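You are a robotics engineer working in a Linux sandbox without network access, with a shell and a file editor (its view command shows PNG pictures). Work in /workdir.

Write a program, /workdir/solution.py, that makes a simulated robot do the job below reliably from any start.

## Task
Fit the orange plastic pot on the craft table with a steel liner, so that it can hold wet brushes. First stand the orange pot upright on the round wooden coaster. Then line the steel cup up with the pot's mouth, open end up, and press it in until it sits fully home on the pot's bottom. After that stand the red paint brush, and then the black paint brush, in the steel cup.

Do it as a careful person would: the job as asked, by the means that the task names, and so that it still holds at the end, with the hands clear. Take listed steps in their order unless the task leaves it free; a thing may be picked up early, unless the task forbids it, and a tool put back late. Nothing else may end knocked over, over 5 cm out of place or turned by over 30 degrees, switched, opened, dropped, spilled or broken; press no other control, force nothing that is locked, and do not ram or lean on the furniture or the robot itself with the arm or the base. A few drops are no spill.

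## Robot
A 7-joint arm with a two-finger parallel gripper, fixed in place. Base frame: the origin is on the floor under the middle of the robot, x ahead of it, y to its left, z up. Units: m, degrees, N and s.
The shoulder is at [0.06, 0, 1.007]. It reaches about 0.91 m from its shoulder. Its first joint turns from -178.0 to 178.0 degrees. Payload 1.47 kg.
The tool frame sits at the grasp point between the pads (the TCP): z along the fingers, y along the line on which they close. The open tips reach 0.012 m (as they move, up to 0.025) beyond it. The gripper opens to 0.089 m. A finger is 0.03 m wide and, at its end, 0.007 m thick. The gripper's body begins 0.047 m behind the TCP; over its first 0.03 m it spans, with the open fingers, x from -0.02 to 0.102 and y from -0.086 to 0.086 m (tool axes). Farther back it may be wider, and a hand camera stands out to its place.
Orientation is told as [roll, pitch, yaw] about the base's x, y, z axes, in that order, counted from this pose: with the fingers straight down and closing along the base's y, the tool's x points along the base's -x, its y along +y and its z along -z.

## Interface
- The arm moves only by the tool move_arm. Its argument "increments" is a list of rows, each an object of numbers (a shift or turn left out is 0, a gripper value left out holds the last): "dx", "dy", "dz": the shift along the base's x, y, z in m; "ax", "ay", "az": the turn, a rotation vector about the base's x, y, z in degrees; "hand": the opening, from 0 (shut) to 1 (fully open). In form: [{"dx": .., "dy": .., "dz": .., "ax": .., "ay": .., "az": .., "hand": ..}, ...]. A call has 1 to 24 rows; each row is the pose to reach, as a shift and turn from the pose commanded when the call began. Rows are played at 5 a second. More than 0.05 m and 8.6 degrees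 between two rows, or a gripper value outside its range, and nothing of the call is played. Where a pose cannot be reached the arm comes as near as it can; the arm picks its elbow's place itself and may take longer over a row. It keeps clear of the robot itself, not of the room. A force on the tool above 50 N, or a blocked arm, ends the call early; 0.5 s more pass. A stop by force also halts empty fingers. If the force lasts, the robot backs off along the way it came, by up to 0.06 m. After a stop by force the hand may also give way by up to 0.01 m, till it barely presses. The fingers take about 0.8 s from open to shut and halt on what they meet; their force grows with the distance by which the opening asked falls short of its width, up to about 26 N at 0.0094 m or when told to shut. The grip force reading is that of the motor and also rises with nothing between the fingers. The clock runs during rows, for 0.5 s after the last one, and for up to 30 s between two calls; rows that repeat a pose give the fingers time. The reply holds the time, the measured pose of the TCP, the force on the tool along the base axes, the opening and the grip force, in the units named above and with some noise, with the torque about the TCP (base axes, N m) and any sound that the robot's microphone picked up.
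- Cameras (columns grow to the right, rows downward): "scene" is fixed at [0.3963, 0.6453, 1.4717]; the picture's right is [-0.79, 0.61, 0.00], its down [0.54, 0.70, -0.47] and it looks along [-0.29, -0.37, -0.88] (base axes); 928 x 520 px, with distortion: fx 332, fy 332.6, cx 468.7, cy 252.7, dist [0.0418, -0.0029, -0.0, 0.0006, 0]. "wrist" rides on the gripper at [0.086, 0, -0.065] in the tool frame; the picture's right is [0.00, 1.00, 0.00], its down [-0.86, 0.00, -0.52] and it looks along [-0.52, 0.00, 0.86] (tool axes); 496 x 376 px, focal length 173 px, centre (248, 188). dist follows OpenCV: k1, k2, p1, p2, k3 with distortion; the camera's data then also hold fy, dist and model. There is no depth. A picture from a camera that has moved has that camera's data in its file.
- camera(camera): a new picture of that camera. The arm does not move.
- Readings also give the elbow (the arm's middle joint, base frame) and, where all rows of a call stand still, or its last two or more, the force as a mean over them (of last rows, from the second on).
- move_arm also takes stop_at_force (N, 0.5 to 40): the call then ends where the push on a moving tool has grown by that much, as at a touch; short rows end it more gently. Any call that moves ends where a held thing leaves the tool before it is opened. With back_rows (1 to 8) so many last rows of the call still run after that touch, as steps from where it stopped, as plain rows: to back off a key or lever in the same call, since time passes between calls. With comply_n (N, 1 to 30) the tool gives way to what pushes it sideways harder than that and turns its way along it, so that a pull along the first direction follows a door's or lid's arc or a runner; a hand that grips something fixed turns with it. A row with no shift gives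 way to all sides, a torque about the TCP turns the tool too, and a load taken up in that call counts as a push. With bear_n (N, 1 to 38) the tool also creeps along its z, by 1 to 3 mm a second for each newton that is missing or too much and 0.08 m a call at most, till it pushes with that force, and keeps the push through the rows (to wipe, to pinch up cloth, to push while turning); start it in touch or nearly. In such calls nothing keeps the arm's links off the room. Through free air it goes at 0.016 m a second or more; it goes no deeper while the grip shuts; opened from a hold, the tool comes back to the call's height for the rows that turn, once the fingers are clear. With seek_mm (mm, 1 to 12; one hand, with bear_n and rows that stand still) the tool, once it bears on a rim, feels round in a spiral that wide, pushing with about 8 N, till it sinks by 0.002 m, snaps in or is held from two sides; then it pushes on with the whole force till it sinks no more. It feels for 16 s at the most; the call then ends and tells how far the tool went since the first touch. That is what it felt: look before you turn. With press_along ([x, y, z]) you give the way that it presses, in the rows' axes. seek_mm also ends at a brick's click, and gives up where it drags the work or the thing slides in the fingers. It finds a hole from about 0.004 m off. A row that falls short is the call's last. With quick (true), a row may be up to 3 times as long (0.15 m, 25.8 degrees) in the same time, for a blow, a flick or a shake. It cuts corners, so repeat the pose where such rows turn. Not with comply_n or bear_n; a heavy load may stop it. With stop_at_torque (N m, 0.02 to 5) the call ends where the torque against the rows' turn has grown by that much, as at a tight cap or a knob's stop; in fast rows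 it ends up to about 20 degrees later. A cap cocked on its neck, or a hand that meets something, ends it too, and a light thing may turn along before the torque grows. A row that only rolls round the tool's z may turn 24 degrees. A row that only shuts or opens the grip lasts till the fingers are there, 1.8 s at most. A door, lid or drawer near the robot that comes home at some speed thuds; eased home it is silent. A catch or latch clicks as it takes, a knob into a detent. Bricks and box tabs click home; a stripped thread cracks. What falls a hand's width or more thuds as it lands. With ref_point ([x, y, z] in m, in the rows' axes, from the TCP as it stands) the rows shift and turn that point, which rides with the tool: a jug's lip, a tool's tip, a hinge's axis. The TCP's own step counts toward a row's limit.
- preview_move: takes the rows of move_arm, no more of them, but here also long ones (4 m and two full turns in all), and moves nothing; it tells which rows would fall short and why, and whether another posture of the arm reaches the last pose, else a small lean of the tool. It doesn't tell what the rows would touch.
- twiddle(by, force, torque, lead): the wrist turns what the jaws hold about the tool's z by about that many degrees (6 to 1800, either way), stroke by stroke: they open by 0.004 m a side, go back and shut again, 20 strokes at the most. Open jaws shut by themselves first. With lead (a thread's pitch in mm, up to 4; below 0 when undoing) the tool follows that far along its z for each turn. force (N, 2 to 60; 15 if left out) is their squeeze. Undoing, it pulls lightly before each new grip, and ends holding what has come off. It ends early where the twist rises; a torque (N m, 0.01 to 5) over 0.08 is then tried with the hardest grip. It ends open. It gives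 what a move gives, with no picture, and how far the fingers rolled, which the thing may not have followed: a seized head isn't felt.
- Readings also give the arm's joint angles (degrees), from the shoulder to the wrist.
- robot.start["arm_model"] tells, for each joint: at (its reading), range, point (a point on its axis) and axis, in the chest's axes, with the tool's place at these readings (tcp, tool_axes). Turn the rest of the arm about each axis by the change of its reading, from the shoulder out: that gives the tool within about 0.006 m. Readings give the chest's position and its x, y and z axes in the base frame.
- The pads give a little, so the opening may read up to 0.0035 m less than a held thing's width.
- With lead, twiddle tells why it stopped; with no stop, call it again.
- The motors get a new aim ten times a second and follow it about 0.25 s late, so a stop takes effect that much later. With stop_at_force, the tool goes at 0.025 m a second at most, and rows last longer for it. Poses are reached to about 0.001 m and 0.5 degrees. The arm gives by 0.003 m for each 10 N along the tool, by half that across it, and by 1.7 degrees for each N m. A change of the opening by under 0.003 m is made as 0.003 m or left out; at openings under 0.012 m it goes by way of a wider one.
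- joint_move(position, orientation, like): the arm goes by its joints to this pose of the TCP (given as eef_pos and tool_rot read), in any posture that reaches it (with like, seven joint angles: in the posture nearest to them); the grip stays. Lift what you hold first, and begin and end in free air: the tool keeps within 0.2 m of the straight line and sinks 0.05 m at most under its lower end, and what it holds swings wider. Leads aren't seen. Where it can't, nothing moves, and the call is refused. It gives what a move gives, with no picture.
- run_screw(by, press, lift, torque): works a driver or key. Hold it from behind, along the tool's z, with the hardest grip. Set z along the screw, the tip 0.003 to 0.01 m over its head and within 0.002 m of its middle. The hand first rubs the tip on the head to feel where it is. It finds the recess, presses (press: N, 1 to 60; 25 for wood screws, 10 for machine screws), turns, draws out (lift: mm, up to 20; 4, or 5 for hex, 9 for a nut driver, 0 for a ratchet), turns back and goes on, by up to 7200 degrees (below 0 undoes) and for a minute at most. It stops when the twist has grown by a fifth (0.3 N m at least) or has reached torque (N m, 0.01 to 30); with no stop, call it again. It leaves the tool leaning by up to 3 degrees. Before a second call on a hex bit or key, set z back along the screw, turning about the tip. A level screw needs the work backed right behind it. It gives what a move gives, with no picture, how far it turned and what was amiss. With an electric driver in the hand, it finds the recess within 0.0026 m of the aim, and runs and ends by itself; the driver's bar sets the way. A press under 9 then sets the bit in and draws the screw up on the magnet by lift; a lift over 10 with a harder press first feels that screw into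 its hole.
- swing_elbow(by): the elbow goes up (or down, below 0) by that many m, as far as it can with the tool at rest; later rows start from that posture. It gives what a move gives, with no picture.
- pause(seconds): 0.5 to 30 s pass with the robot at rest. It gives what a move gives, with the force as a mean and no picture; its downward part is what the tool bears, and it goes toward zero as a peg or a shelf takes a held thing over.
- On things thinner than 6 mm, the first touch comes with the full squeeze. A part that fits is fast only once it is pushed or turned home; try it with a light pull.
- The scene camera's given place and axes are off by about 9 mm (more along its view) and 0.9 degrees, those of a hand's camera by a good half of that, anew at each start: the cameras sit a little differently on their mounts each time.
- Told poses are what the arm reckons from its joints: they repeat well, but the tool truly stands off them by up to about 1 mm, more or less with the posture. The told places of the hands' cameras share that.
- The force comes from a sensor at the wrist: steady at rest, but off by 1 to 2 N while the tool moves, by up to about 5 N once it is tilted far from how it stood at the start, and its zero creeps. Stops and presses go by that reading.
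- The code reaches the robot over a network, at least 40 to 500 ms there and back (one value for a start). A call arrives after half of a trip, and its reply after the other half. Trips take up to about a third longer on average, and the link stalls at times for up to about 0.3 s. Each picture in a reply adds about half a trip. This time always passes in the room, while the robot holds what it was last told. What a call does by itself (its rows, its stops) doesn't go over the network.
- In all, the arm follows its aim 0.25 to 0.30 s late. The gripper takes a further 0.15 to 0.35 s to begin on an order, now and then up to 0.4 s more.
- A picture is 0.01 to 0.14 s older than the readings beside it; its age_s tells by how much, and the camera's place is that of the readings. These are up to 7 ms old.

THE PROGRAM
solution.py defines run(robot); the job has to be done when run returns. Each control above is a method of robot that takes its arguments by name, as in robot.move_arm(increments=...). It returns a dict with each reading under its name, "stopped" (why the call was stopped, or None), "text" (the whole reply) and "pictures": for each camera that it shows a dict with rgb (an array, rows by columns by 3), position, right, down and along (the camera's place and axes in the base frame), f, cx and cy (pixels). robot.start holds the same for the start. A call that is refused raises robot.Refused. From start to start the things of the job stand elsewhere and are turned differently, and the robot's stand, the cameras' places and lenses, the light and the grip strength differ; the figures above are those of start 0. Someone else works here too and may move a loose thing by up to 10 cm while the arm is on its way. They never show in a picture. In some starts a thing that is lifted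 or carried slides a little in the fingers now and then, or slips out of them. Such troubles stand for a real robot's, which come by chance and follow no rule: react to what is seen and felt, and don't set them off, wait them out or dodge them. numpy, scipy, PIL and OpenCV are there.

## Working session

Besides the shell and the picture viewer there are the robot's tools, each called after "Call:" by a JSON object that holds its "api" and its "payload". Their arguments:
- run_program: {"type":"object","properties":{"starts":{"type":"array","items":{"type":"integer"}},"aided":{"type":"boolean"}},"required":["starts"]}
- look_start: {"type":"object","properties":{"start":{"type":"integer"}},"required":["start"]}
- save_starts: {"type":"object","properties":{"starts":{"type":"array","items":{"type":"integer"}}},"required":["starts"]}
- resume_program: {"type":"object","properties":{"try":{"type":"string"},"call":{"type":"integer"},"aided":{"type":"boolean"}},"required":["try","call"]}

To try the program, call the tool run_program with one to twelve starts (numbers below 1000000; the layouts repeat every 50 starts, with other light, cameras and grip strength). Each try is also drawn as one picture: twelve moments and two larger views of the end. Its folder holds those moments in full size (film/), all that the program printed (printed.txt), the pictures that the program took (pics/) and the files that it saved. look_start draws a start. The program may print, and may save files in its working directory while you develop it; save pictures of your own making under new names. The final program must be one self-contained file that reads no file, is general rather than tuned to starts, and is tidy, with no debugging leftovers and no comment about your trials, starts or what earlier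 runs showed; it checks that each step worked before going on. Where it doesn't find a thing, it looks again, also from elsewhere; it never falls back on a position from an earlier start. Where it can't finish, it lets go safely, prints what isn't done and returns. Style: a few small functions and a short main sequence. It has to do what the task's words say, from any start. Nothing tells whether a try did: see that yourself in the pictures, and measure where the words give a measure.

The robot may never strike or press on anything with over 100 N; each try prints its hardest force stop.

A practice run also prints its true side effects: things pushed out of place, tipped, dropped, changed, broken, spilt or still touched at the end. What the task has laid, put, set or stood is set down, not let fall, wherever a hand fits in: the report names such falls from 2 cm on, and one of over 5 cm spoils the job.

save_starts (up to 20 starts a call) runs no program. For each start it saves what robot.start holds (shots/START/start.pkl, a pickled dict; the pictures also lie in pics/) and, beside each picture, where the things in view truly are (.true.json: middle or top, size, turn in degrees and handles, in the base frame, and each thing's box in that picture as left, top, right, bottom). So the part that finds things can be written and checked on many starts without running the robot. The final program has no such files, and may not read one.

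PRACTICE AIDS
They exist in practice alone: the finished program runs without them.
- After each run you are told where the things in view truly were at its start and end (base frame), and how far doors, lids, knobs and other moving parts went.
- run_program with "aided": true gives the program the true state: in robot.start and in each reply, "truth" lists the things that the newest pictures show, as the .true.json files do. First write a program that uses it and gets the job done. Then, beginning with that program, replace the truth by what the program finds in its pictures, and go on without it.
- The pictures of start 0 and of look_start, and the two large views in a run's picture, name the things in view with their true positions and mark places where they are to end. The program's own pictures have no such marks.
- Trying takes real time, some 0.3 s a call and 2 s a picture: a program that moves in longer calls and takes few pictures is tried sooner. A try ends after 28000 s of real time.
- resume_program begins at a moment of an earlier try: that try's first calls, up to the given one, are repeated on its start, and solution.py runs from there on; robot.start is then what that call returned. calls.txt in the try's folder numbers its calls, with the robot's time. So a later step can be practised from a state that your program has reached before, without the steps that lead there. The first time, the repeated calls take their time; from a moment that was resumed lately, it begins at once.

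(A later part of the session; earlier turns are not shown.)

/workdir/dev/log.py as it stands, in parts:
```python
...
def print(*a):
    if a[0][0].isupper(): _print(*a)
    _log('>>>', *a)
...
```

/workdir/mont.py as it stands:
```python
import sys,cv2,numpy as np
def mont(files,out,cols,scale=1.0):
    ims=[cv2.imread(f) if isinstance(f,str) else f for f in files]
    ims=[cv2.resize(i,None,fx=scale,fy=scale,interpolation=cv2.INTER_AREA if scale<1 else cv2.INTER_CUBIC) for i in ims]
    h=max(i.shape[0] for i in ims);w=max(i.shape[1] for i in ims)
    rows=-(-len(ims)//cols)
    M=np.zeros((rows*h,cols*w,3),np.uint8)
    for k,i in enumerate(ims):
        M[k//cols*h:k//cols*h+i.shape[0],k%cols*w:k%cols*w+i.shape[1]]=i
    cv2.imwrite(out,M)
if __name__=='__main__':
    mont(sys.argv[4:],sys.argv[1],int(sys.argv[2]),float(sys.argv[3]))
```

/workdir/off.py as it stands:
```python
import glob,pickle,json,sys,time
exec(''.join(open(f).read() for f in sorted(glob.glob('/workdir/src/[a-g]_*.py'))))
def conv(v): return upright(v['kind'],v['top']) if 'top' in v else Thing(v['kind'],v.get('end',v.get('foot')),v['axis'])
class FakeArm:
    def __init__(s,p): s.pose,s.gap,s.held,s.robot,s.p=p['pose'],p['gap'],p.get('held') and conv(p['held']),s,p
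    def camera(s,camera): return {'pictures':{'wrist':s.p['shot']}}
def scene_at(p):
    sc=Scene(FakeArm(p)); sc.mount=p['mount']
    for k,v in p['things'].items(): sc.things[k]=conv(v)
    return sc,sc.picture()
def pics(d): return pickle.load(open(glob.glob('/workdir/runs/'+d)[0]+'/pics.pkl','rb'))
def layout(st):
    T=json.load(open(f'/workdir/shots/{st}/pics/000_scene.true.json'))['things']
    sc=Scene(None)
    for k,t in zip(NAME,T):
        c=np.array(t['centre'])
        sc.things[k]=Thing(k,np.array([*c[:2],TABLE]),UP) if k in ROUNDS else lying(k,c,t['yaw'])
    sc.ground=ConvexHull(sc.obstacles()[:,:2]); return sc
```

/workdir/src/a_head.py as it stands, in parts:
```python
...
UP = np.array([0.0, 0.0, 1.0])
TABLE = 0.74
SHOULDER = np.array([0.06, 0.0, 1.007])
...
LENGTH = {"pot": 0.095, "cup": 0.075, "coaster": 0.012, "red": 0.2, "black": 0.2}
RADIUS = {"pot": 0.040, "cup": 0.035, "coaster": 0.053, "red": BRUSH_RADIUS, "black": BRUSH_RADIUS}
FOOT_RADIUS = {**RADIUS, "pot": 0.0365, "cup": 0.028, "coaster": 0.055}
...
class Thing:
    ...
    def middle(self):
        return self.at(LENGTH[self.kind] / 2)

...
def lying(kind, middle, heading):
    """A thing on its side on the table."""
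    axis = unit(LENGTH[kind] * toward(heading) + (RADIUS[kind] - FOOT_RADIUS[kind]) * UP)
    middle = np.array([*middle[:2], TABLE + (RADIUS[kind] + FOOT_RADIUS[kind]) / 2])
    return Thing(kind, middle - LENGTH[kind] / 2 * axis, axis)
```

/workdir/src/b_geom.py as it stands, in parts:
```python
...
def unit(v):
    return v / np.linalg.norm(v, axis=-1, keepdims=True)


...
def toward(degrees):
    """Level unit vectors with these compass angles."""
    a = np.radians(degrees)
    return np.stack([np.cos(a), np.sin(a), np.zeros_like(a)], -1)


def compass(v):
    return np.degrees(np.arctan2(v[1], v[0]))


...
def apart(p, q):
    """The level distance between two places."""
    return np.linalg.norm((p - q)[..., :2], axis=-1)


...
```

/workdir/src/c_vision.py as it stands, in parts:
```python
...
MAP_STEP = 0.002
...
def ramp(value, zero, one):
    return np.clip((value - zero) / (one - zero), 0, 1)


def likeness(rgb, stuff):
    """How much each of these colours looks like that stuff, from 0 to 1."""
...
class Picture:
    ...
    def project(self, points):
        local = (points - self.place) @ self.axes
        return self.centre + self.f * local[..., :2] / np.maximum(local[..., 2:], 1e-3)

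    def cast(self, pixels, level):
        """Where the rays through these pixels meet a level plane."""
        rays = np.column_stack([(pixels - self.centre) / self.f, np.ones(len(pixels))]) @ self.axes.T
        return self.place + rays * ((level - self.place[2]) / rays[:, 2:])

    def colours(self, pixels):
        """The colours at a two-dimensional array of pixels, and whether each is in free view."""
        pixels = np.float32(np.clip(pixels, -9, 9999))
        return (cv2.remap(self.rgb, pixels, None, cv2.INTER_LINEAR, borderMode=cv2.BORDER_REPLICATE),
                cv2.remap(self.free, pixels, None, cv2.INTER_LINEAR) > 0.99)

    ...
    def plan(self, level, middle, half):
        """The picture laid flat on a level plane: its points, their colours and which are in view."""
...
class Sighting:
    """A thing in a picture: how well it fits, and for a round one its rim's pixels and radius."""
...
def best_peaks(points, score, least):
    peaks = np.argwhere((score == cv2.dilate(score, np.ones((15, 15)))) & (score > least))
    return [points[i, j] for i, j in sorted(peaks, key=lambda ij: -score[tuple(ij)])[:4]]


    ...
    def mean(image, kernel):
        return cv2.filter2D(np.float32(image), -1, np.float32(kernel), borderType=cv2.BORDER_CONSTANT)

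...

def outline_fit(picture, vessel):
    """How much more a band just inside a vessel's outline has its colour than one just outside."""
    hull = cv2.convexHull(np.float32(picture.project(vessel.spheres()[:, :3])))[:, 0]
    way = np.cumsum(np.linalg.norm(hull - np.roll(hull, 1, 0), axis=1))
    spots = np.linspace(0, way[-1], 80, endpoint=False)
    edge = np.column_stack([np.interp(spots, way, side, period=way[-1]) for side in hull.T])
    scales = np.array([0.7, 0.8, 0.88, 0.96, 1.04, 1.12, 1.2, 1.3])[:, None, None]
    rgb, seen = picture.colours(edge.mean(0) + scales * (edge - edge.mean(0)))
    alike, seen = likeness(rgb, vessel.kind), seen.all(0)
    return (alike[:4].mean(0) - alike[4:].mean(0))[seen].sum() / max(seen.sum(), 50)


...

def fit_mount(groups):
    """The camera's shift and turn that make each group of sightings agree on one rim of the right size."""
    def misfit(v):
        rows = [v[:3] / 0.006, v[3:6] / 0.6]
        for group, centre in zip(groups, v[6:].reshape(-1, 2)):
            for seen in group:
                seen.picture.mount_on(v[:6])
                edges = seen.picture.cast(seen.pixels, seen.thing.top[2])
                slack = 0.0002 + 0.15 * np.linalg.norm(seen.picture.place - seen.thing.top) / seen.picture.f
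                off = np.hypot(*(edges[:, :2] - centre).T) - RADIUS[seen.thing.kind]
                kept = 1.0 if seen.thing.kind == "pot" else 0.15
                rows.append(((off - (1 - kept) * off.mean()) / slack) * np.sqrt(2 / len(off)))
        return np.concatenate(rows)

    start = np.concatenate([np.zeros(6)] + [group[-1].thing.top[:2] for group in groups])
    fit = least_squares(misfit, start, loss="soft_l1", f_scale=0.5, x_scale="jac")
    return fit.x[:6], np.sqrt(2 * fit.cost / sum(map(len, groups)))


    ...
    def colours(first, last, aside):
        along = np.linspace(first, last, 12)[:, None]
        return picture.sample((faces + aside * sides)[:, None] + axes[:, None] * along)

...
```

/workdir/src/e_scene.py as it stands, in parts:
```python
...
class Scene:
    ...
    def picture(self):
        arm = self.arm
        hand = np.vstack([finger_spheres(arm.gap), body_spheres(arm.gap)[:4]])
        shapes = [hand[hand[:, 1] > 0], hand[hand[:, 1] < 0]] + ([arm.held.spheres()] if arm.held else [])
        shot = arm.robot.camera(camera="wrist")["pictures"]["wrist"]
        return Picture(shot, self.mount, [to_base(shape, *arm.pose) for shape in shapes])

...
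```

Call:
{"api": "run_program", "payload": {"starts": [0,1,2,4,10,13,16,19], "aided": true}}

```text
start 0: the program ran to its end; ended at 72 s after 40 calls; force stops 0; side effects: steel cup tipped; picture: runs/016_start0/film.png
truly, at the start (base frame, m): pencil cup middle [0.194, 0.812, 0.788], turned -16.0 degrees; wooden coaster middle [0.571, 0.356, 0.746], turned -137.0 degrees; steel cup middle [0.564, 0.503, 0.778], turned -50.0 degrees; paint brush middle [0.393, 0.332, 0.745], turned 120.0 degrees; paint brush middle [0.138, 0.651, 0.745], turned -55.0 degrees
truly, at the end (base frame, m): pencil cup middle [0.194, 0.812, 0.788], turned -16.0 degrees; wooden coaster middle [0.571, 0.356, 0.746], turned -137.0 degrees; steel cup middle [0.225, 0.634, 0.772], turned -89.0 degrees; paint brush middle [0.393, 0.332, 0.745], turned 120.0 degrees; paint brush middle [0.138, 0.651, 0.745], turned -55.0 degrees; greeting card middle [0.382, 0.834, 0.74], turned -47.0 degrees; greeting card middle [0.293, 0.923, 0.74], turned -42.0 degrees; award card middle [0.587, 0.672, 0.742], turned -41.0 degrees; award card middle [0.587, 0.672, 0.741], turned -43.0 degrees; award card middle [0.587, 0.672, 0.74], turned -45.0 degrees; badge front middle [0.123, 1.027, 0.747], turned -45.0 degrees; badge back middle [0.168, 1.072, 0.747], turned -45.0 degrees; glue gun stand middle [0.553, 1.006, 0.754], turned -45.0 degrees
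truly, parts that move: badge press ram slides from 0 (shut) to 50 (open) mm: 0 at the start, 0 to 0 on the way, 0 at the end; glue gun stand switch turns from -12 (shut) to 12 (open) degrees: -12 at the start, -12 to -12 on the way, -12 at the end; glue gun trigger slides from 0 (shut) to 12 (open) mm: -0 at the start, -0 to -0 on the way, -0 at the end; badge press lever turns from 0 (shut) to 47 (open) degrees: -0 at the start, -0 to -0 on the way, -0 at the end
Prelude the steel cup has moved
Tipped cup 169
Done.

start 1: the program ran to its end; ended at 52 s after 36 calls; force stops 0; side effects: steel cup tipped; picture: runs/016_start1/film.png
truly, at the start (base frame, m): pencil cup middle [0.349, 0.668, 0.788], turned 76.0 degrees; wooden coaster middle [0.528, 0.537, 0.746], turned 97.0 degrees; steel cup middle [0.628, 0.41, 0.778], turned 105.0 degrees; paint brush middle [0.564, 0.225, 0.745], turned -28.0 degrees; paint brush middle [0.284, 0.515, 0.745], turned -19.0 degrees
truly, at the end (base frame, m): pencil cup middle [0.349, 0.668, 0.788], turned 76.0 degrees; wooden coaster middle [0.528, 0.537, 0.746], turned 97.0 degrees; steel cup middle [0.596, 0.306, 0.772], turned 40.0 degrees; paint brush middle [0.564, 0.225, 0.745], turned -28.0 degrees; paint brush middle [0.284, 0.515, 0.745], turned -19.0 degrees; wooden door plaque middle [0.786, 0.532, 0.746], turned 137.0 degrees; award card middle [0.587, 0.672, 0.742], turned -41.0 degrees; award card middle [0.587, 0.672, 0.741], turned -43.0 degrees; award card middle [0.587, 0.672, 0.74], turned -45.0 degrees; ink pad middle [0.899, 0.419, 0.747], turned 135.0 degrees; blunt pencil middle [0.921, 0.256, 0.744], turned 131.0 degrees; red paint pot middle [0.892, 0.61, 0.763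], turned 135.0 degrees; blunt pencil middle [0.936, 0.272, 0.744], turned 134.0 degrees
truly, parts that move: glue gun stand switch turns from -12 (shut) to 12 (open) degrees: -12 at the start, -12 to -12 on the way, -12 at the end; glue gun trigger slides from 0 (shut) to 12 (open) mm: -0 at the start, -0 to -0 on the way, -0 at the end; seal press ram slides from 0 (shut) to 60 (open) mm: 0 at the start, 0 to 0 on the way, 0 at the end
Tipped cup 302
Done.

start 2: the program ran to its end; ended at 53 s after 34 calls; force stops 0; side effects: steel cup tipped; picture: runs/016_start2/film.png
truly, at the start (base frame, m): pencil cup middle [0.276, 0.732, 0.788], turned 113.0 degrees; wooden coaster middle [0.477, 0.485, 0.746], turned -38.0 degrees; steel cup middle [0.58, 0.373, 0.778], turned -111.0 degrees; paint brush middle [0.325, 0.469, 0.745], turned 124.0 degrees; paint brush middle [0.17, 0.669, 0.745], turned -67.0 degrees
truly, at the end (base frame, m): pencil cup middle [0.276, 0.732, 0.788], turned 113.0 degrees; wooden coaster middle [0.477, 0.485, 0.746], turned -38.0 degrees; steel cup middle [0.358, 0.706, 0.772], turned 106.0 degrees; paint brush middle [0.325, 0.469, 0.745], turned 124.0 degrees; paint brush middle [0.17, 0.669, 0.745], turned -67.0 degrees; award card middle [0.552, 0.707, 0.742], turned -41.0 degrees; award card middle [0.552, 0.707, 0.741], turned -43.0 degrees; award card middle [0.552, 0.707, 0.74], turned -45.0 degrees; greeting card middle [0.346, 0.87, 0.74], turned -47.0 degrees; glue gun stand switch middle [0.514, 0.918, 0.771], turned to -12.0 degrees (shut -12.0, open 12.0); greeting card middle [0.258, 0.958, 0.74], turned -42.0 degrees
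truly, parts that move: glue gun stand switch turns from -12 (shut) to 12 (open) degrees: -12 at the start, -12 to -12 on the way, -12 at the end; glue gun trigger slides from 0 (shut) to 12 (open) mm: -0 at the start, -0 to -0 on the way, -0 at the end
Tipped cup 1
Done.

start 4: the program ran to its end; ended at 67 s after 38 calls; force stops 0; side effects: steel cup tipped; picture: runs/016_start4/film.png
truly, at the start (base frame, m): pencil cup middle [0.11, 0.747, 0.788], turned 32.0 degrees; wooden coaster middle [0.373, 0.581, 0.746], turned -7.0 degrees; steel cup middle [0.463, 0.38, 0.778], turned 105.0 degrees; paint brush middle [0.459, 0.244, 0.745], turned 137.0 degrees; paint brush middle [0.213, 0.548, 0.745], turned -30.0 degrees
truly, at the end (base frame, m): pencil cup middle [0.11, 0.747, 0.788], turned 32.0 degrees; wooden coaster middle [0.373, 0.581, 0.746], turned -7.0 degrees; steel cup middle [0.489, 0.436, 0.772], turned 158.0 degrees; paint brush middle [0.459, 0.244, 0.745], turned 137.0 degrees; paint brush middle [0.213, 0.548, 0.745], turned -30.0 degrees; award card middle [0.587, 0.672, 0.742], turned -41.0 degrees; award card middle [0.587, 0.672, 0.741], turned -43.0 degrees; award card middle [0.587, 0.672, 0.74], turned -45.0 degrees; wooden door plaque middle [0.725, 0.547, 0.746], turned 137.0 degrees
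truly, parts that move: glue gun stand switch turns from -12 (shut) to 12 (open) degrees: -12 at the start, -12 to -12 on the way, -12 at the end
Tipped cup 74
Done.

start 10: the program ran to its end; ended at 79 s after 47 calls; force stops 0; side effects: pencil cup tipped; picture: runs/016_start10/film.png
truly, at the start (base frame, m): pencil cup middle [0.332, 0.497, 0.788], turned 136.0 degrees; wooden coaster middle [0.453, 0.588, 0.746], turned 140.0 degrees; steel cup middle [0.484, 0.394, 0.778], turned 31.0 degrees; paint brush middle [0.392, 0.337, 0.745], turned 133.0 degrees; paint brush middle [0.197, 0.585, 0.745], turned 84.0 degrees
truly, at the end (base frame, m): pencil cup middle [0.328, 0.523, 0.779], turned 137.0 degrees; wooden coaster middle [0.453, 0.588, 0.746], turned 140.0 degrees; steel cup middle [0.484, 0.394, 0.778], turned 31.0 degrees; paint brush middle [0.392, 0.337, 0.745], turned 133.0 degrees; paint brush middle [0.197, 0.585, 0.745], turned 84.0 degrees; greeting card middle [0.382, 0.834, 0.74], turned -47.0 degrees; award card middle [0.587, 0.672, 0.742], turned -41.0 degrees; award card middle [0.587, 0.672, 0.741], turned -43.0 degrees; award card middle [0.587, 0.672, 0.74], turned -45.0 degrees
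truly, parts that move: glue gun stand switch turns from -12 (shut) to 12 (open) degrees: -12 at the start, -12 to -12 on the way, -12 at the end
Prelude the orange pot slipped out of the fingers
Tipped pot 49
Done.

start 13: the program ran to its end; ended at 53 s after 34 calls; force stops 0; side effects: steel cup tipped; picture: runs/016_start13/film.png
truly, at the start (base frame, m): pencil cup middle [0.252, 0.509, 0.788], turned 24.0 degrees; wooden coaster middle [0.429, 0.573, 0.746], turned -49.0 degrees; steel cup middle [0.62, 0.204, 0.778], turned 79.0 degrees; paint brush middle [0.485, 0.32, 0.745], turned -51.0 degrees; paint brush middle [0.124, 0.611, 0.745], turned -17.0 degrees
truly, at the end (base frame, m): pencil cup middle [0.252, 0.509, 0.788], turned 24.0 degrees; wooden coaster middle [0.429, 0.573, 0.746], turned -49.0 degrees; steel cup middle [0.693, 0.328, 0.772], turned -109.0 degrees; paint brush middle [0.485, 0.32, 0.745], turned -51.0 degrees; paint brush middle [0.124, 0.611, 0.745], turned -17.0 degrees; wooden door plaque middle [0.824, 0.57, 0.746], turned 137.0 degrees; award card middle [0.587, 0.672, 0.742], turned -41.0 degrees; award card middle [0.587, 0.672, 0.741], turned -43.0 degrees; award card middle [0.587, 0.672, 0.74], turned -45.0 degrees; blunt pencil middle [0.959, 0.294, 0.744], turned 131.0 degrees; ink pad middle [0.938, 0.457, 0.747], turned 135.0 degrees; blunt pencil middle [0.974, 0.31, 0.744], turned 134.0 degrees; blunt pencil middle [0.99, 0.325, 0.744], turned 137.0 degrees
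truly, parts that move: shavings drawer slides from 0 (shut) to 60 (open) mm: 0 at the start, 0 to 0 on the way, 0 at the end
Tipped cup 313
Done.

start 16: the program ran to its end; ended at 67 s after 36 calls; force stops 0; side effects: steel cup tipped; picture: runs/016_start16/film.png
truly, at the start (base frame, m): pencil cup middle [0.256, 0.68, 0.788], turned 111.0 degrees; wooden coaster middle [0.372, 0.458, 0.746], turned 152.0 degrees; steel cup middle [0.48, 0.282, 0.778], turned 124.0 degrees; paint brush middle [0.395, 0.337, 0.745], turned 41.0 degrees; paint brush middle [0.183, 0.496, 0.745], turned 135.0 degrees
truly, at the end (base frame, m): pencil cup middle [0.256, 0.68, 0.788], turned 111.0 degrees; wooden coaster middle [0.372, 0.458, 0.746], turned 152.0 degrees; steel cup middle [0.258, 0.485, 0.772], turned -135.0 degrees; paint brush middle [0.395, 0.337, 0.745], turned 41.0 degrees; paint brush middle [0.183, 0.496, 0.745], turned 135.0 degrees; greeting card middle [0.311, 0.834, 0.74], turned -47.0 degrees; award card middle [0.516, 0.672, 0.742], turned -41.0 degrees; award card middle [0.516, 0.672, 0.741], turned -43.0 degrees; award card middle [0.516, 0.672, 0.74], turned -45.0 degrees; greeting card middle [0.223, 0.923, 0.74], turned -42.0 degrees; glue gun stand switch middle [0.479, 0.882, 0.771], turned to -12.0 degrees (shut -12.0, open 12.0)
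truly, parts that move: glue gun stand switch turns from -12 (shut) to 12 (open) degrees: -12 at the start, -12 to -12 on the way, -12 at the end; glue gun trigger slides from 0 (shut) to 12 (open) mm: -0 at the start, -0 to -0 on the way, -0 at the end; seal press ram slides from 0 (shut) to 60 (open) mm: 0 at the start, 0 to 0 on the way, 0 at the end
Tipped cup 338
Done.

start 19: the program ran to its end; ended at 66 s after 38 calls; force stops 0; side effects: steel cup tipped; picture: runs/016_start19/film.png
truly, at the start (base frame, m): pencil cup middle [0.32, 0.644, 0.788], turned 145.0 degrees; wooden coaster middle [0.412, 0.537, 0.746], turned -139.0 degrees; steel cup middle [0.541, 0.435, 0.778], turned -22.0 degrees; paint brush middle [0.583, 0.117, 0.745], turned 6.0 degrees; paint brush middle [0.168, 0.662, 0.745], turned 77.0 degrees
truly, at the end (base frame, m): pencil cup middle [0.32, 0.644, 0.788], turned 145.0 degrees; wooden coaster middle [0.412, 0.537, 0.746], turned -139.0 degrees; steel cup middle [0.406, 0.362, 0.772], turned 47.0 degrees; paint brush middle [0.583, 0.117, 0.745], turned 6.0 degrees; paint brush middle [0.168, 0.662, 0.745], turned 77.0 degrees; award card middle [0.587, 0.601, 0.742], turned -41.0 degrees; award card middle [0.587, 0.601, 0.741], turned -43.0 degrees; award card middle [0.587, 0.601, 0.74], turned -45.0 degrees; greeting card middle [0.382, 0.764, 0.74], turned -47.0 degrees; wooden door plaque middle [0.731, 0.471, 0.746], turned 137.0 degrees
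truly, parts that move: glue gun stand switch turns from -12 (shut) to 12 (open) degrees: -12 at the start, -12 to -12 on the way, -12 at the end; glue gun trigger slides from 0 (shut) to 12 (open) mm: -0 at the start, -0 to -0 on the way, -0 at the end
Tipped cup 344
Done.
```

```bash
cd /workdir; cat > crop.py <<'E'
from off import *
from mont import mont
ims=[]
for st in (0,1,2,4,10,13,16,19):
    P=pics('016_start%d'%st); nm='pencil cup' if st==10 else 'steel cup'
    for p in P[-6:]:
        sc,pic=scene_at(p); t=[t for t in p['truth'] if t['name']==nm]
        c=np.array(t[0]['centre']) if t else c
        u=pic.project(c); k=pic.f*.075/np.linalg.norm(pic.place-c)
        M=np.array([[k/110,0,u[0]-k],[0,k/110,u[1]-k]])
        im=cv2.warpAffine(p['shot']['rgb'][:,:,::-1],M,(220,220),flags=cv2.WARP_INVERSE_MAP|cv2.INTER_CUBIC); cv2.putText(im,str(st),(3,14),0,.5,(0,255,0),1); ims.append(im)
mont(ims,'/tmp/a.png',6,1.0)
E
python3 crop.py
```

```text
(no output)
```

View /tmp/a.png

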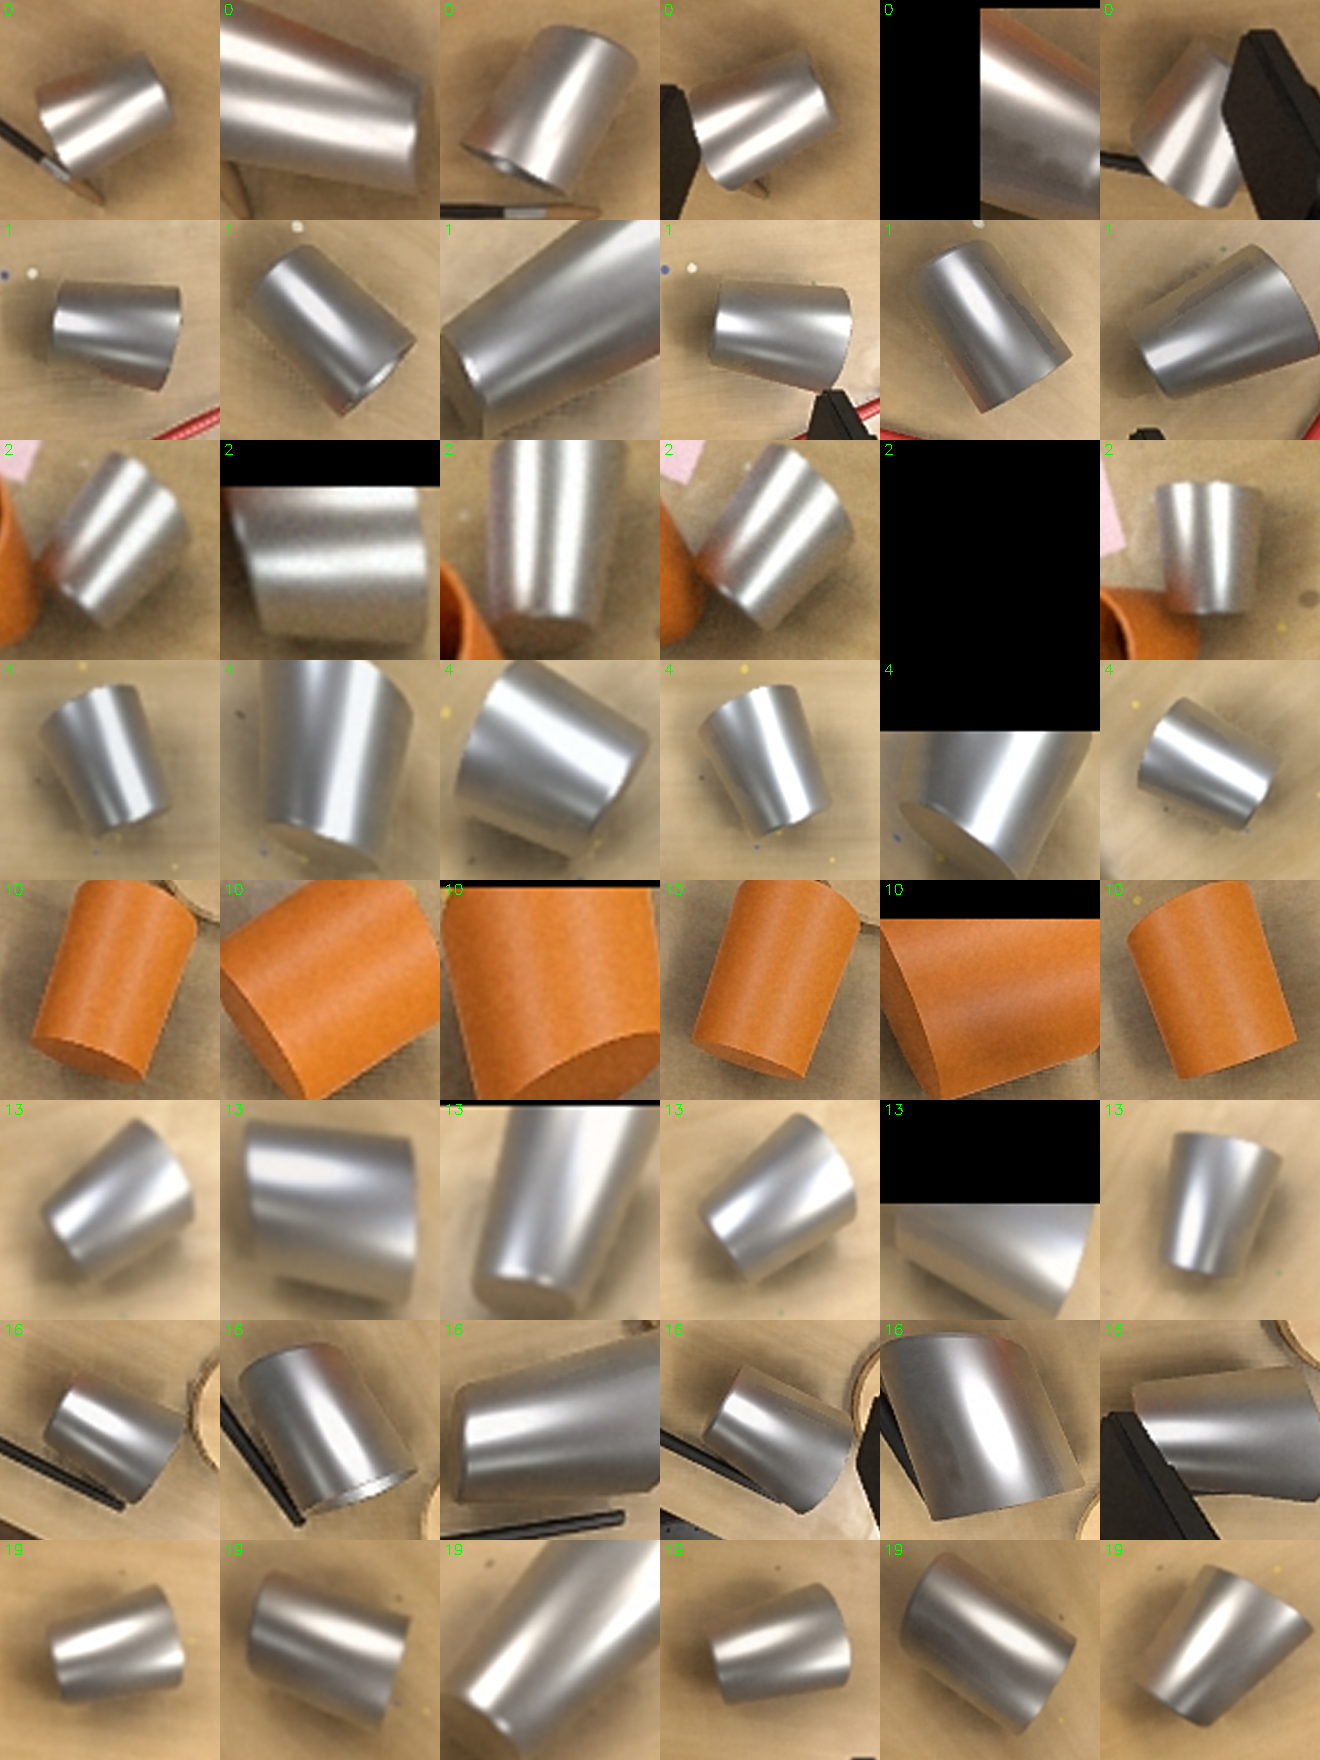

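```bash
cd /workdir; python3 - <<'E'
s=open('src/c_vision.py').read()
a=s.index('def outline_fit'); b=s.index('def fit_mount')
s=s[:a]+'''def outer_colour(rgb, kind):
    """How much each colour is like a vessel's outside; steel is told by being less warm than most of the rest."""
    if kind == "pot":
        return likeness(rgb, kind)
    warmth = (rgb[..., 0] - rgb[..., 2]) / (rgb[..., 0] + rgb[..., 2] + 0.01)
    return ramp(warmth / max(np.percentile(warmth, 70), 0.1), 0.9, 0.3) * ramp(rgb[..., 1], 0.12, 0.22)


def outline_fit(picture, vessel):
    """How much more a tipped vessel's colour shows just inside its outline than just outside."""
    spread = 180 if vessel.kind == "pot" else 58      # the steel's flanks mirror the table
    side = unit(np.cross(vessel.axis, UP + unit(picture.place - vessel.middle)))
    arc = toward(np.linspace(-spread, spread, 25))[:, :2] @ [np.cross(side, vessel.axis), side]
    rims = np.vstack([vessel.foot + FOOT_RADIUS[vessel.kind] * arc, vessel.top + RADIUS[vessel.kind] * arc])
    hull = cv2.convexHull(np.float32(picture.project(rims)))[:, 0]
    way = np.cumsum(np.linalg.norm(hull - np.roll(hull, 1, 0), axis=1))
    edge = np.column_stack([np.interp(np.linspace(0, way[-1], 80), way, part, period=way[-1]) for part in hull.T])
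    scales = np.array([0.3, 0.7, 0.8, 0.88, 0.96, 1.04, 1.12, 1.2, 1.3, 1.7])[:, None, None]
    rgb, seen = picture.colours(edge.mean(0) + scales * (edge - edge.mean(0)))
    alike, seen = outer_colour(rgb, vessel.kind), seen[:9].all(0)
    shine = 1 if vessel.kind == "pot" else ramp(rgb[:3, :, 1].std() / rgb[:3, :, 1].mean(), 0.05, 0.15)
    return shine * (alike[:5].mean(0) - alike[5:].mean(0))[seen].sum() / max(seen.sum(), 60)


def find_tipped(picture, kind, middle, half):
    """Fit the outline of a vessel on its side to each lone patch of its colour."""
    points, rgb, seen = picture.plan(TABLE + 1.5 * RADIUS[kind], middle, half + RADIUS[kind])
    stuff, size = np.float32(outer_colour(rgb, kind) * seen), RADIUS[kind] / MAP_STEP
    lone = cv2.GaussianBlur(stuff, None, 0.6 * size) - cv2.GaussianBlur(stuff, None, 1.8 * size)
    for guess in best_peaks(points, lone * (apart(points, SHOULDER) < 0.9), 0.25):
        def placed(v):
            return lying(kind, guess[:2] + 0.003 * v[:2], 15 * v[2])

        fit = min((minimize(lambda v: -outline_fit(picture, placed(v)), [0, 0, heading], method="Nelder-Mead",
                            options={"initial_simplex": [0, 0, heading] + np.eye(4, 3), "xatol": 0.1})
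                   for heading in range(0, 24, 3)), key=lambda fit: fit.fun)
        yield Sighting(placed(fit.x), -fit.fun, picture)


'''+s[b:]
open('src/c_vision.py','w').write(s)
E
cat > t10.py <<'E'
from off import *
L=[('014_start3',range(12,20),'cup'),('015_start6',range(13,20),'cup')]+[('016_start%d'%s,range(-7,0),'pot' if s==10 else 'cup') for s in (0,1,2,4,10,13,16,19)]
for d,ix,k in L:
    P=pics(d); print(d)
    for i in ix:
        sc,pic=scene_at(P[i]); t=[t for t in P[i]['truth'] if t['name']==dict(cup='steel cup',pot='pencil cup')[k]]
        if not t or t[0]['tilt']<45: continue
        c=np.array(t[0]['centre']); t0=time.time()
        F=list(find_tipped(pic,k,pic.place,.3))
        T=[s for s in F if apart(s.thing.middle,c)<.03]
        def flip(s):
            f=lambda v:-outline_fit(pic,lying(k,s.thing.middle[:2]+.003*v[:2],compass(s.thing.axis)+180+15*v[2]))
            return -minimize(f,[0,0,0],method='Nelder-Mead',options=dict(initial_simplex=np.eye(4,3))).fun
        print('  ',i,'off %2.0f h %.2f'%(np.degrees(np.arctan2(apart(c,pic.place),pic.place[2]-c[2])),pic.place[2]-TABLE),['%.2f (flip %.2f) err %.1f h%.0f'%(s.score,flip(s),1e3*apart(s.thing.middle,c),compass(s.thing.axis)) for s in T],'false %.2f'%max([s.score for s in F if apart(s.thing.middle,c)>=.03]+[0]),'%.1fs'%(time.time()-t0))
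E
python3 t10.py
```

```text
014_start3
   12 off 29 h 0.40 ['0.69 (flip 0.67) err 8.5 h101'] false 0.55 0.7s
   13 off 13 h 0.35 ['0.64 (flip 0.62) err 2.2 h95'] false 0.09 0.4s
   14 off 22 h 0.35 ['0.58 (flip 0.57) err 10.8 h92'] false 0.46 0.5s
   15 off  6 h 0.35 [] false 0.58 0.5s
   16 off 20 h 0.39 [] false 0.56 0.6s
   17 off 48 h 0.39 [] false 0.58 0.5s
   18 off 48 h 0.39 [] false 0.53 0.6s
   19 off 64 h 0.39 [] false 0.55 0.6s
015_start6
   13 off 33 h 0.39 ['0.65 (flip 0.62) err 28.6 h170'] false 0.52 0.5s
   14 off 30 h 0.39 ['0.75 (flip 0.66) err 3.6 h176'] false 0.60 0.7s
   15 off 39 h 0.39 [] false 0.86 0.6s
   16 off 17 h 0.39 ['0.82 (flip 0.73) err 2.0 h175'] false 0.58 0.6s
   17 off 21 h 0.39 ['0.78 (flip 0.71) err 1.8 h175'] false 0.56 0.7s
   18 off 31 h 0.39 ['0.67 (flip 0.63) err 26.8 h168'] false 0.50 0.5s
   19 off 27 h 0.39 ['0.67 (flip 0.66) err 14.4 h173'] false 0.52 0.8s
016_start0
   -6 off  8 h 0.40 ['0.67 (flip 0.65) err 2.6 h-166'] false 0.47 0.5s
   -5 off 20 h 0.40 ['0.73 (flip 0.65) err 4.7 h-174'] false 0.54 0.6s
   -4 off  6 h 0.40 ['0.67 (flip 0.67) err 1.8 h22'] false 0.50 0.6s
   -3 off 20 h 0.28 ['0.75 (flip 0.67) err 2.6 h-173'] false 0.36 0.6s
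   -2 off 29 h 0.25 [] false 0.31 0.5s
   -1 off 27 h 0.30 ['0.55 (flip 0.46) err 25.2 h88'] false 0.36 0.6s
016_start1
   -6 off 12 h 0.41 ['0.67 (flip 0.64) err 5.3 h109'] false 0.79 0.8s
   -5 off 11 h 0.41 ['0.64 (flip 0.63) err 5.0 h108'] false 0.76 0.8s
   -4 off 24 h 0.41 ['0.70 (flip 0.70) err 2.4 h-66'] false 0.60 0.6s
   -3 off 15 h 0.29 ['0.66 (flip 0.62) err 5.2 h-62'] false 0.28 0.5s
   -2 off  8 h 0.26 ['0.63 (flip 0.63) err 3.6 h-65'] false 0.68 0.8s
   -1 off 11 h 0.31 ['0.65 (flip 0.64) err 1.3 h-65'] false 0.40 0.6s
016_start2
   -6 off 26 h 0.40 ['0.76 (flip 0.71) err 2.4 h24'] false 0.53 0.6s
   -5 off 33 h 0.40 ['0.66 (flip 0.62) err 6.1 h29'] false 0.55 0.7s
   -4 off 30 h 0.40 ['0.80 (flip 0.74) err 2.2 h24'] false 0.57 0.7s
   -3 off 28 h 0.28 ['0.77 (flip 0.70) err 2.4 h24'] false 0.53 0.7s
   -2 off 41 h 0.25 [] false 0.41 0.4s
   -1 off 23 h 0.30 ['0.70 (flip 0.64) err 4.5 h23'] false 0.39 0.6s
016_start4
   -6 off 18 h 0.41 ['0.76 (flip 0.70) err 1.7 h71'] false 0.58 0.8s
   -5 off 25 h 0.41 ['0.80 (flip 0.71) err 2.2 h66'] false 0.77 0.7s
   -4 off 25 h 0.40 ['0.75 (flip 0.70) err 1.1 h71'] false 0.39 0.8s
   -3 off 15 h 0.29 ['0.77 (flip 0.72) err 1.7 h68'] false 0.51 0.7s
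   -2 off 30 h 0.26 ['0.55 (flip 0.48) err 5.0 h-117'] false 0.69 0.6s
   -1 off 13 h 0.30 ['0.74 (flip 0.69) err 0.9 h71'] false 0.64 0.7s
016_start10
   -6 off 20 h 0.40 ['0.76 (flip 0.72) err 1.8 h48'] false 0.00 0.2s
   -5 off 25 h 0.40 ['0.76 (flip 0.73) err 0.5 h47'] false 0.00 0.2s
   -4 off 29 h 0.40 ['0.70 (flip 0.69) err 1.9 h48'] false 0.00 0.2s
   -3 off 19 h 0.28 ['0.76 (flip 0.71) err 1.3 h47'] false 0.00 0.2s
   -2 off 30 h 0.25 ['0.64 (flip 0.63) err 0.7 h49'] false 0.00 0.2s
   -1 off  9 h 0.30 ['0.78 (flip 0.73) err 0.6 h48'] false 0.00 0.2s
016_start13
   -6 off 24 h 0.40 ['0.75 (flip 0.70) err 3.1 h-25'] false 0.58 0.7s
   -5 off 29 h 0.40 ['0.78 (flip 0.75) err 1.6 h-26'] false 0.57 0.8s
   -4 off 30 h 0.40 ['0.67 (flip 0.66) err 4.6 h-26'] false 0.57 0.7s
   -3 off 24 h 0.28 ['0.78 (flip 0.68) err 2.1 h-23'] false 0.55 0.8s
   -2 off 36 h 0.25 ['0.51 (flip 0.35) err 16.9 h-130'] false 0.62 0.6s
   -1 off 14 h 0.30 ['0.74 (flip 0.72) err 1.5 h-22'] false 0.25 0.5s
016_start16
   -6 off  7 h 0.41 ['0.67 (flip 0.64) err 1.8 h-53'] false 0.53 0.7s
   -5 off  8 h 0.41 ['0.65 (flip 0.61) err 1.9 h122'] false 0.56 0.8s
   -4 off 19 h 0.40 ['0.72 (flip 0.69) err 0.5 h-53'] false 0.53 0.7s
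   -3 off 19 h 0.29 ['0.64 (flip 0.67) err 9.3 h139'] false 0.51 0.8s
   -2 off 12 h 0.25 ['0.67 (flip 0.65) err 1.3 h-49'] false 0.34 0.6s
   -1 off 23 h 0.31 ['0.68 (flip 0.61) err 11.9 h139'] false 0.42 0.8s
016_start19
   -6 off 14 h 0.40 ['0.76 (flip 0.70) err 3.7 h-19'] false 0.51 0.7s
   -5 off 15 h 0.40 ['0.70 (flip 0.68) err 3.7 h-17'] false 0.38 0.7s
   -4 off 26 h 0.40 ['0.73 (flip 0.70) err 0.8 h-20'] false 0.62 0.8s
   -3 off 14 h 0.28 ['0.72 (flip 0.69) err 4.4 h-17'] false 0.46 0.8s
   -2 off 15 h 0.25 ['0.70 (flip 0.67) err 3.2 h-16'] false 0.49 0.6s
   -1 off  8 h 0.30 ['0.72 (flip 0.69) err 1.8 h-19'] false 0.56 0.8s
```

```bash
cd /workdir; python3 - <<'E'
s=open('src/c_vision.py').read()
a=s.index('def outer_colour'); b=s.index('def fit_mount')
s=s[:a]+'''def outer_colour(rgb, kind):
    """How much each colour is like a vessel's outside; steel is told by being less warm than most of the rest."""
    if kind == "pot":
        return likeness(rgb, kind)
    warmth = (rgb[..., 0] - rgb[..., 2]) / (rgb[..., 0] + rgb[..., 2] + 0.01)
    return ramp(warmth / max(np.percentile(warmth, 70), 0.1), 0.85, 0.3)


def tipped_look(picture, vessel, points):
    """Where on a plan a tipped vessel would show its colour; the steel's flanks and foot mirror the table."""
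    def patch(spread, foot=True):
        arc = toward(np.linspace(-spread, spread, 25))[:, :2] @ [np.cross(side, vessel.axis), side]
        rims = [vessel.top + RADIUS[vessel.kind] * arc] + foot * [vessel.foot + FOOT_RADIUS[vessel.kind] * arc]
        corners = picture.cast(picture.project(np.vstack(rims)), points[0, 0, 2]) - points[0, 0]
        hull = cv2.convexHull(np.int32(16 * corners[:, :2] / MAP_STEP))
        return cv2.fillConvexPoly(np.zeros(points.shape[:2], np.uint8), hull, 255, cv2.LINE_AA, 4) / 255

    side = unit(np.cross(vessel.axis, UP + unit(picture.place - vessel.middle)))
    if vessel.kind == "pot":
        return patch(180)
    mouth = patch(180, False) * ((picture.place - vessel.top) @ vessel.axis > 0)
    return np.maximum(mouth, (patch(40) + patch(52) + patch(64)) / 3)


def fit_tipped(picture, kind, guess):
    """Fit a tipped vessel near a guess, trying it turned every way."""
    points, rgb, seen = picture.plan(guess[2], guess, 1.1 * LENGTH[kind])
    stuff, seen = outer_colour(rgb, kind), seen & (apart(points, guess) < LENGTH[kind])

    def placed(v):
        return lying(kind, guess[:2] + 0.004 * v[:2], 15 * v[2])

    def misfit(v):
        look = tipped_look(picture, placed(v), points)
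        return (((look - stuff) ** 2)[seen].sum() + 0.3 * look[~seen].sum()) / (look ** 2).sum()

    starts = [np.eye(4, 3) + [0, 0, heading] for heading in range(0, 24, 4)]
    fit = min((minimize(misfit, start[3], method="Nelder-Mead", options={"initial_simplex": start, "xatol": 0.1})
               for start in starts), key=lambda fit: fit.fun)
    core = rgb[tipped_look(picture, placed(fit.x), points) > 0.99][:, 1]
    shine = 1 if kind == "pot" else ramp(core.std() / core.mean(), 0.08, 0.16) * ramp(core.mean(), 0.25, 0.35)
    return Sighting(placed(fit.x), (1 - fit.fun) * shine, picture)


def find_tipped(picture, kind, middle, half):
    """Fit a vessel on its side to each lone patch of its colour."""
    points, rgb, seen = picture.plan(TABLE + 1.5 * RADIUS[kind], middle, half + RADIUS[kind])
    stuff, size = np.float32(outer_colour(rgb, kind) * seen), RADIUS[kind] / MAP_STEP
    lone = cv2.GaussianBlur(stuff, None, 0.6 * size) - cv2.GaussianBlur(stuff, None, 1.8 * size)
    return [fit_tipped(picture, kind, guess) for guess in best_peaks(points, lone * (apart(points, SHOULDER) < 0.9), 0.25)]


'''+s[b:]
open('src/c_vision.py','w').write(s)
E
cat > t10.py <<'E'
from off import *
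L=[('014_start3',range(12,20),'cup'),('015_start6',range(13,20),'cup')]+[('016_start%d'%s,range(-7,0),'pot' if s==10 else 'cup') for s in (0,1,2,4,10,13,16,19)]
_min=minimize; R=[]
def minimize(*a,**k):
    r=_min(*a,**k); R.append(r); return r
_ft=fit_tipped
def fit_tipped(*a):
    R.clear(); s=_ft(*a); b=min(R,key=lambda r:r.fun); s.flip=1-min([r.fun for r in R if np.cos(np.radians(15*(r.x[2]-b.x[2])))<.5]+[1]); s.raw=1-b.fun; return s
for d,ix,k in L:
    P=pics(d); print(d)
    for i in ix:
        sc,pic=scene_at(P[i]); t=[t for t in P[i]['truth'] if t['name']==dict(cup='steel cup',pot='pencil cup')[k]]
        if not t or t[0]['tilt']<45: continue
        c=np.array(t[0]['centre']); t0=time.time()
        F=list(find_tipped(pic,k,pic.place,.3))
        T=[s for s in F if apart(s.thing.middle,c)<.03]; N=[s for s in F if apart(s.thing.middle,c)>=.03]; n=max(N,key=lambda s:s.score,default=None)
        print('  ',i,'off %2.0f h %.2f'%(np.degrees(np.arctan2(apart(c,pic.place),pic.place[2]-c[2])),pic.place[2]-TABLE),['%.2f %.2f(flip %.2f) err %.1f h%.0f ax%.0f'%(s.score,s.raw,s.flip,1e3*apart(s.thing.middle,c),compass(s.thing.axis),np.degrees(np.arcsin(s.thing.axis@unit(pic.place-c)))) for s in T],n and 'false %.2f %s'%(n.score,np.round(n.thing.middle[:2],2)),'%.1fs'%(time.time()-t0))
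E
python3 t10.py
```

```text
014_start3Traceback (most recent call last):
  File "/workdir/t10.py", line 17, in <module>
    print('  ',i,'off %2.0f h %.2f'%(np.degrees(np.arctan2(apart(c,pic.place),pic.place[2]-c[2])),pic.place[2]-TABLE),['%.2f %.2f(flip %.2f) err %.1f h%.0f ax%.0f'%(s.score,s.raw,s.flip,1e3*apart(s.thing.middle,c),compass(s.thing.axis),np.degrees(np.arcsin(s.thing.axis@unit(pic.place-c)))) for s in T],n and 'false %.2f %s'%(n.score,np.round(n.thing.middle[:2],2)),'%.1fs'%(time.time()-t0))
                                                                                                                                                                             ^^^^^
AttributeError: 'Sighting' object has no attribute 'raw'
```

```bash
cd /workdir; sed -i 's/^for d,ix,k in L:/import off; off.minimize=minimize; off.fit_tipped=fit_tipped\nfor d,ix,k in L:/' t10.py; python3 t10.py
```

```text
014_start3
   12 off 29 h 0.40 ['0.86 0.86(flip 0.70) err 2.4 h-72 ax-18'] false 0.15 [0.31 0.39] 0.8s
   13 off 13 h 0.35 ['0.84 0.84(flip 0.84) err 2.1 h-73 ax12'] false 0.00 [0.63 0.67] 0.8s
   14 off 22 h 0.35 ['0.80 0.80(flip 0.79) err 9.9 h115 ax-16'] false 0.40 [0.5  0.21] 0.7s
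   15 off  6 h 0.35 [] false 0.68 [0.44 0.79] 0.8s
   16 off 20 h 0.39 ['0.70 0.70(flip 0.66) err 2.6 h-70 ax10'] false 0.00 [0.61 0.69] 0.8s
   17 off 48 h 0.39 [] false 0.18 [0.32 0.39] 0.8s
   18 off 48 h 0.39 [] false 0.25 [ 0.57 -0.17] 0.7s
   19 off 64 h 0.39 [] false 0.74 [-0.01  0.4 ] 0.8s
015_start6
   13 off 33 h 0.39 ['0.79 0.79(flip 0.78) err 1.3 h169 ax38'] false 0.00 [0.55 0.67] 0.9s
   14 off 30 h 0.39 ['0.83 0.83(flip 0.76) err 2.3 h173 ax-19'] false 0.88 [0.87 0.37] 0.8s
   15 off 39 h 0.39 [] false 0.86 [0.88 0.36] 0.8s
   16 off 17 h 0.39 ['0.97 0.97(flip 0.84) err 2.2 h174 ax-9'] false 0.19 [0.36 0.23] 0.8s
   17 off 21 h 0.39 ['0.90 0.90(flip 0.81) err 1.3 h175 ax-6'] false 0.86 [0.86 0.37] 0.8s
   18 off 31 h 0.39 ['0.82 0.82(flip 0.80) err 1.3 h171 ax36'] false 0.00 [0.55 0.67] 0.8s
   19 off 27 h 0.39 ['0.90 0.90(flip 0.89) err 1.1 h171 ax23'] false 0.33 [0.37 0.23] 0.7s
016_start0
   -6 off  8 h 0.40 ['0.89 0.89(flip 0.84) err 2.9 h-171 ax-3'] false 0.00 [0.16 0.46] 0.8s
   -5 off 20 h 0.40 ['0.90 0.90(flip 0.79) err 3.6 h-171 ax-13'] false 0.00 [0.38 0.82] 0.8s
   -4 off  6 h 0.40 ['0.85 0.85(flip 0.84) err 1.0 h13 ax-0'] false 0.09 [0.16 0.44] 0.8s
   -3 off 20 h 0.28 ['0.94 0.94(flip 0.87) err 2.9 h-172 ax-12'] false 0.00 [0.29 0.89] 0.8s
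   -2 off 29 h 0.25 ['0.75 0.75(flip 0.73) err 4.3 h-172 ax-23'] false 0.00 [0.39 0.8 ] 0.6s
   -1 off 27 h 0.30 ['0.80 0.80(flip 0.76) err 3.8 h-174 ax-19'] false 0.26 [0.53 0.69] 0.8s
016_start1
   -6 off 12 h 0.41 [] false 0.03 [0.86 0.41] 0.8s
   -5 off 11 h 0.41 ['0.87 0.87(flip 0.85) err 1.4 h-59 ax9'] false 0.00 [0.87 0.4 ] 0.8s
   -4 off 24 h 0.41 ['0.90 0.90(flip 0.74) err 1.2 h-66 ax-14'] false 0.05 [0.3  0.22] 0.9s
   -3 off 15 h 0.29 ['0.83 0.83(flip 0.76) err 2.0 h-65 ax-9'] false 0.00 [0.58 0.64] 0.4s
   -2 off  8 h 0.26 ['0.87 0.87(flip 0.82) err 0.4 h-62 ax5'] false 0.60 [0.59 0.18] 0.7s
   -1 off 11 h 0.31 ['0.80 0.80(flip 0.74) err 1.9 h-65 ax-3'] false 0.00 [0.59 0.64] 0.6s
016_start2
   -6 off 26 h 0.40 ['0.81 0.81(flip 0.72) err 0.3 h30 ax-13'] false 0.10 [0.25 0.35] 0.7s
   -5 off 33 h 0.40 ['0.89 0.89(flip 0.87) err 0.8 h24 ax-5'] false 0.00 [0.53 0.7 ] 0.6s
   -4 off 30 h 0.40 ['0.94 0.94(flip 0.79) err 0.9 h27 ax-23'] false 0.00 [0.35 0.86] 0.9s
   -3 off 28 h 0.28 ['0.72 0.72(flip 0.65) err 0.7 h28 ax-12'] false 0.54 [0.26 0.87] 0.8s
   -2 off 41 h 0.25 [] false 0.07 [0.29 0.38] 0.4s
   -1 off 23 h 0.30 [] false 0.80 [0.36 0.74] 0.9s
016_start4
   -6 off 18 h 0.41 ['0.95 0.95(flip 0.84) err 2.0 h67 ax-12'] false 0.25 [0.44 0.22] 0.8s
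   -5 off 25 h 0.41 ['0.95 0.95(flip 0.79) err 1.8 h67 ax-19'] false 0.26 [0.49 0.15] 0.7s
   -4 off 25 h 0.40 ['0.92 0.92(flip 0.81) err 2.6 h69 ax-10'] false 0.28 [0.38 0.26] 0.8s
   -3 off 15 h 0.29 ['0.95 0.95(flip 0.87) err 1.9 h67 ax-10'] false 0.24 [0.55 0.63] 0.8s
   -2 off 30 h 0.26 ['0.80 0.80(flip 0.77) err 2.7 h69 ax-24'] false 0.75 [0.79 0.42] 0.6s
   -1 off 13 h 0.30 ['0.95 0.95(flip 0.89) err 1.1 h69 ax-6'] false 0.36 [0.37 0.25] 0.8s
016_start10
   -6 off 20 h 0.40 ['0.80 0.80(flip 0.79) err 2.1 h47 ax-18'] None 0.1s
   -5 off 25 h 0.40 ['0.79 0.79(flip 0.77) err 0.5 h46 ax-16'] None 0.1s
   -4 off 29 h 0.40 ['0.80 0.80(flip 0.79) err 2.5 h46 ax-26'] None 0.1s
   -3 off 19 h 0.28 ['0.78 0.78(flip 0.77) err 0.9 h47 ax-17'] None 0.1s
   -2 off 30 h 0.25 ['0.76 0.76(flip 0.76) err 3.5 h-135 ax24'] None 0.1s
   -1 off  9 h 0.30 ['0.80 0.80(flip 0.80) err 0.6 h48 ax-6'] None 0.1s
016_start13
   -6 off 24 h 0.40 ['0.95 0.95(flip 0.84) err 2.9 h-28 ax-10'] false 0.00 [0.59 0.63] 0.8s
   -5 off 29 h 0.40 ['0.95 0.95(flip 0.86) err 1.9 h-26 ax-1'] false 0.12 [0.58 0.06] 0.6s
   -4 off 30 h 0.40 ['0.89 0.89(flip 0.80) err 4.4 h-26 ax-23'] false 0.51 [0.57 0.14] 0.8s
   -3 off 24 h 0.28 ['0.96 0.96(flip 0.85) err 2.6 h-26 ax-12'] false 0.61 [0.6  0.15] 0.7s
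   -2 off 36 h 0.25 ['0.80 0.80(flip 0.79) err 1.0 h146 ax8'] false 0.56 [0.48 0.16] 0.5s
   -1 off 14 h 0.30 ['0.94 0.94(flip 0.89) err 1.7 h-27 ax-1'] false 0.00 [0.6  0.63] 0.6s
016_start16
   -6 off  7 h 0.41 ['0.86 0.86(flip 0.78) err 1.6 h-47 ax-2'] false 0.00 [0.5  0.66] 0.9s
   -5 off  8 h 0.41 ['0.77 0.77(flip 0.77) err 5.7 h145 ax-2'] false 0.00 [0.51 0.65] 0.8s
   -4 off 19 h 0.40 ['0.85 0.85(flip 0.72) err 0.8 h-51 ax-11'] false 0.11 [0.1  0.22] 0.8s
   -3 off 19 h 0.29 ['0.72 0.72(flip 0.70) err 7.4 h-41 ax-9'] false 0.02 [0.29 0.78] 0.8s
   -2 off 12 h 0.25 ['0.76 0.76(flip 0.75) err 6.4 h138 ax2'] false 0.08 [0.23 0.37] 0.6s
   -1 off 23 h 0.31 ['0.79 0.79(flip 0.77) err 5.7 h-45 ax-6'] false 0.17 [0.46 0.66] 0.8s
016_start19
   -6 off 14 h 0.40 ['0.95 0.95(flip 0.85) err 4.1 h-22 ax-6'] false 0.00 [0.57 0.57] 0.9s
   -5 off 15 h 0.40 ['0.90 0.90(flip 0.87) err 2.4 h-21 ax6'] false 0.00 [0.15 0.1 ] 0.8s
   -4 off 26 h 0.40 ['0.93 0.93(flip 0.76) err 2.6 h-22 ax-19'] false 0.15 [0.13 0.12] 0.8s
   -3 off 14 h 0.28 ['0.92 0.92(flip 0.83) err 3.1 h-22 ax-9'] false 0.00 [0.26 0.3 ] 0.6s
   -2 off 15 h 0.25 ['0.89 0.89(flip 0.85) err 1.6 h-23 ax4'] false 0.00 [0.3  0.24] 0.5s
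   -1 off  8 h 0.30 ['0.91 0.91(flip 0.87) err 3.3 h-21 ax1'] false 0.28 [0.31 0.27] 0.8s<string>:458: RuntimeWarning: divide by zero encountered in scalar divide
```

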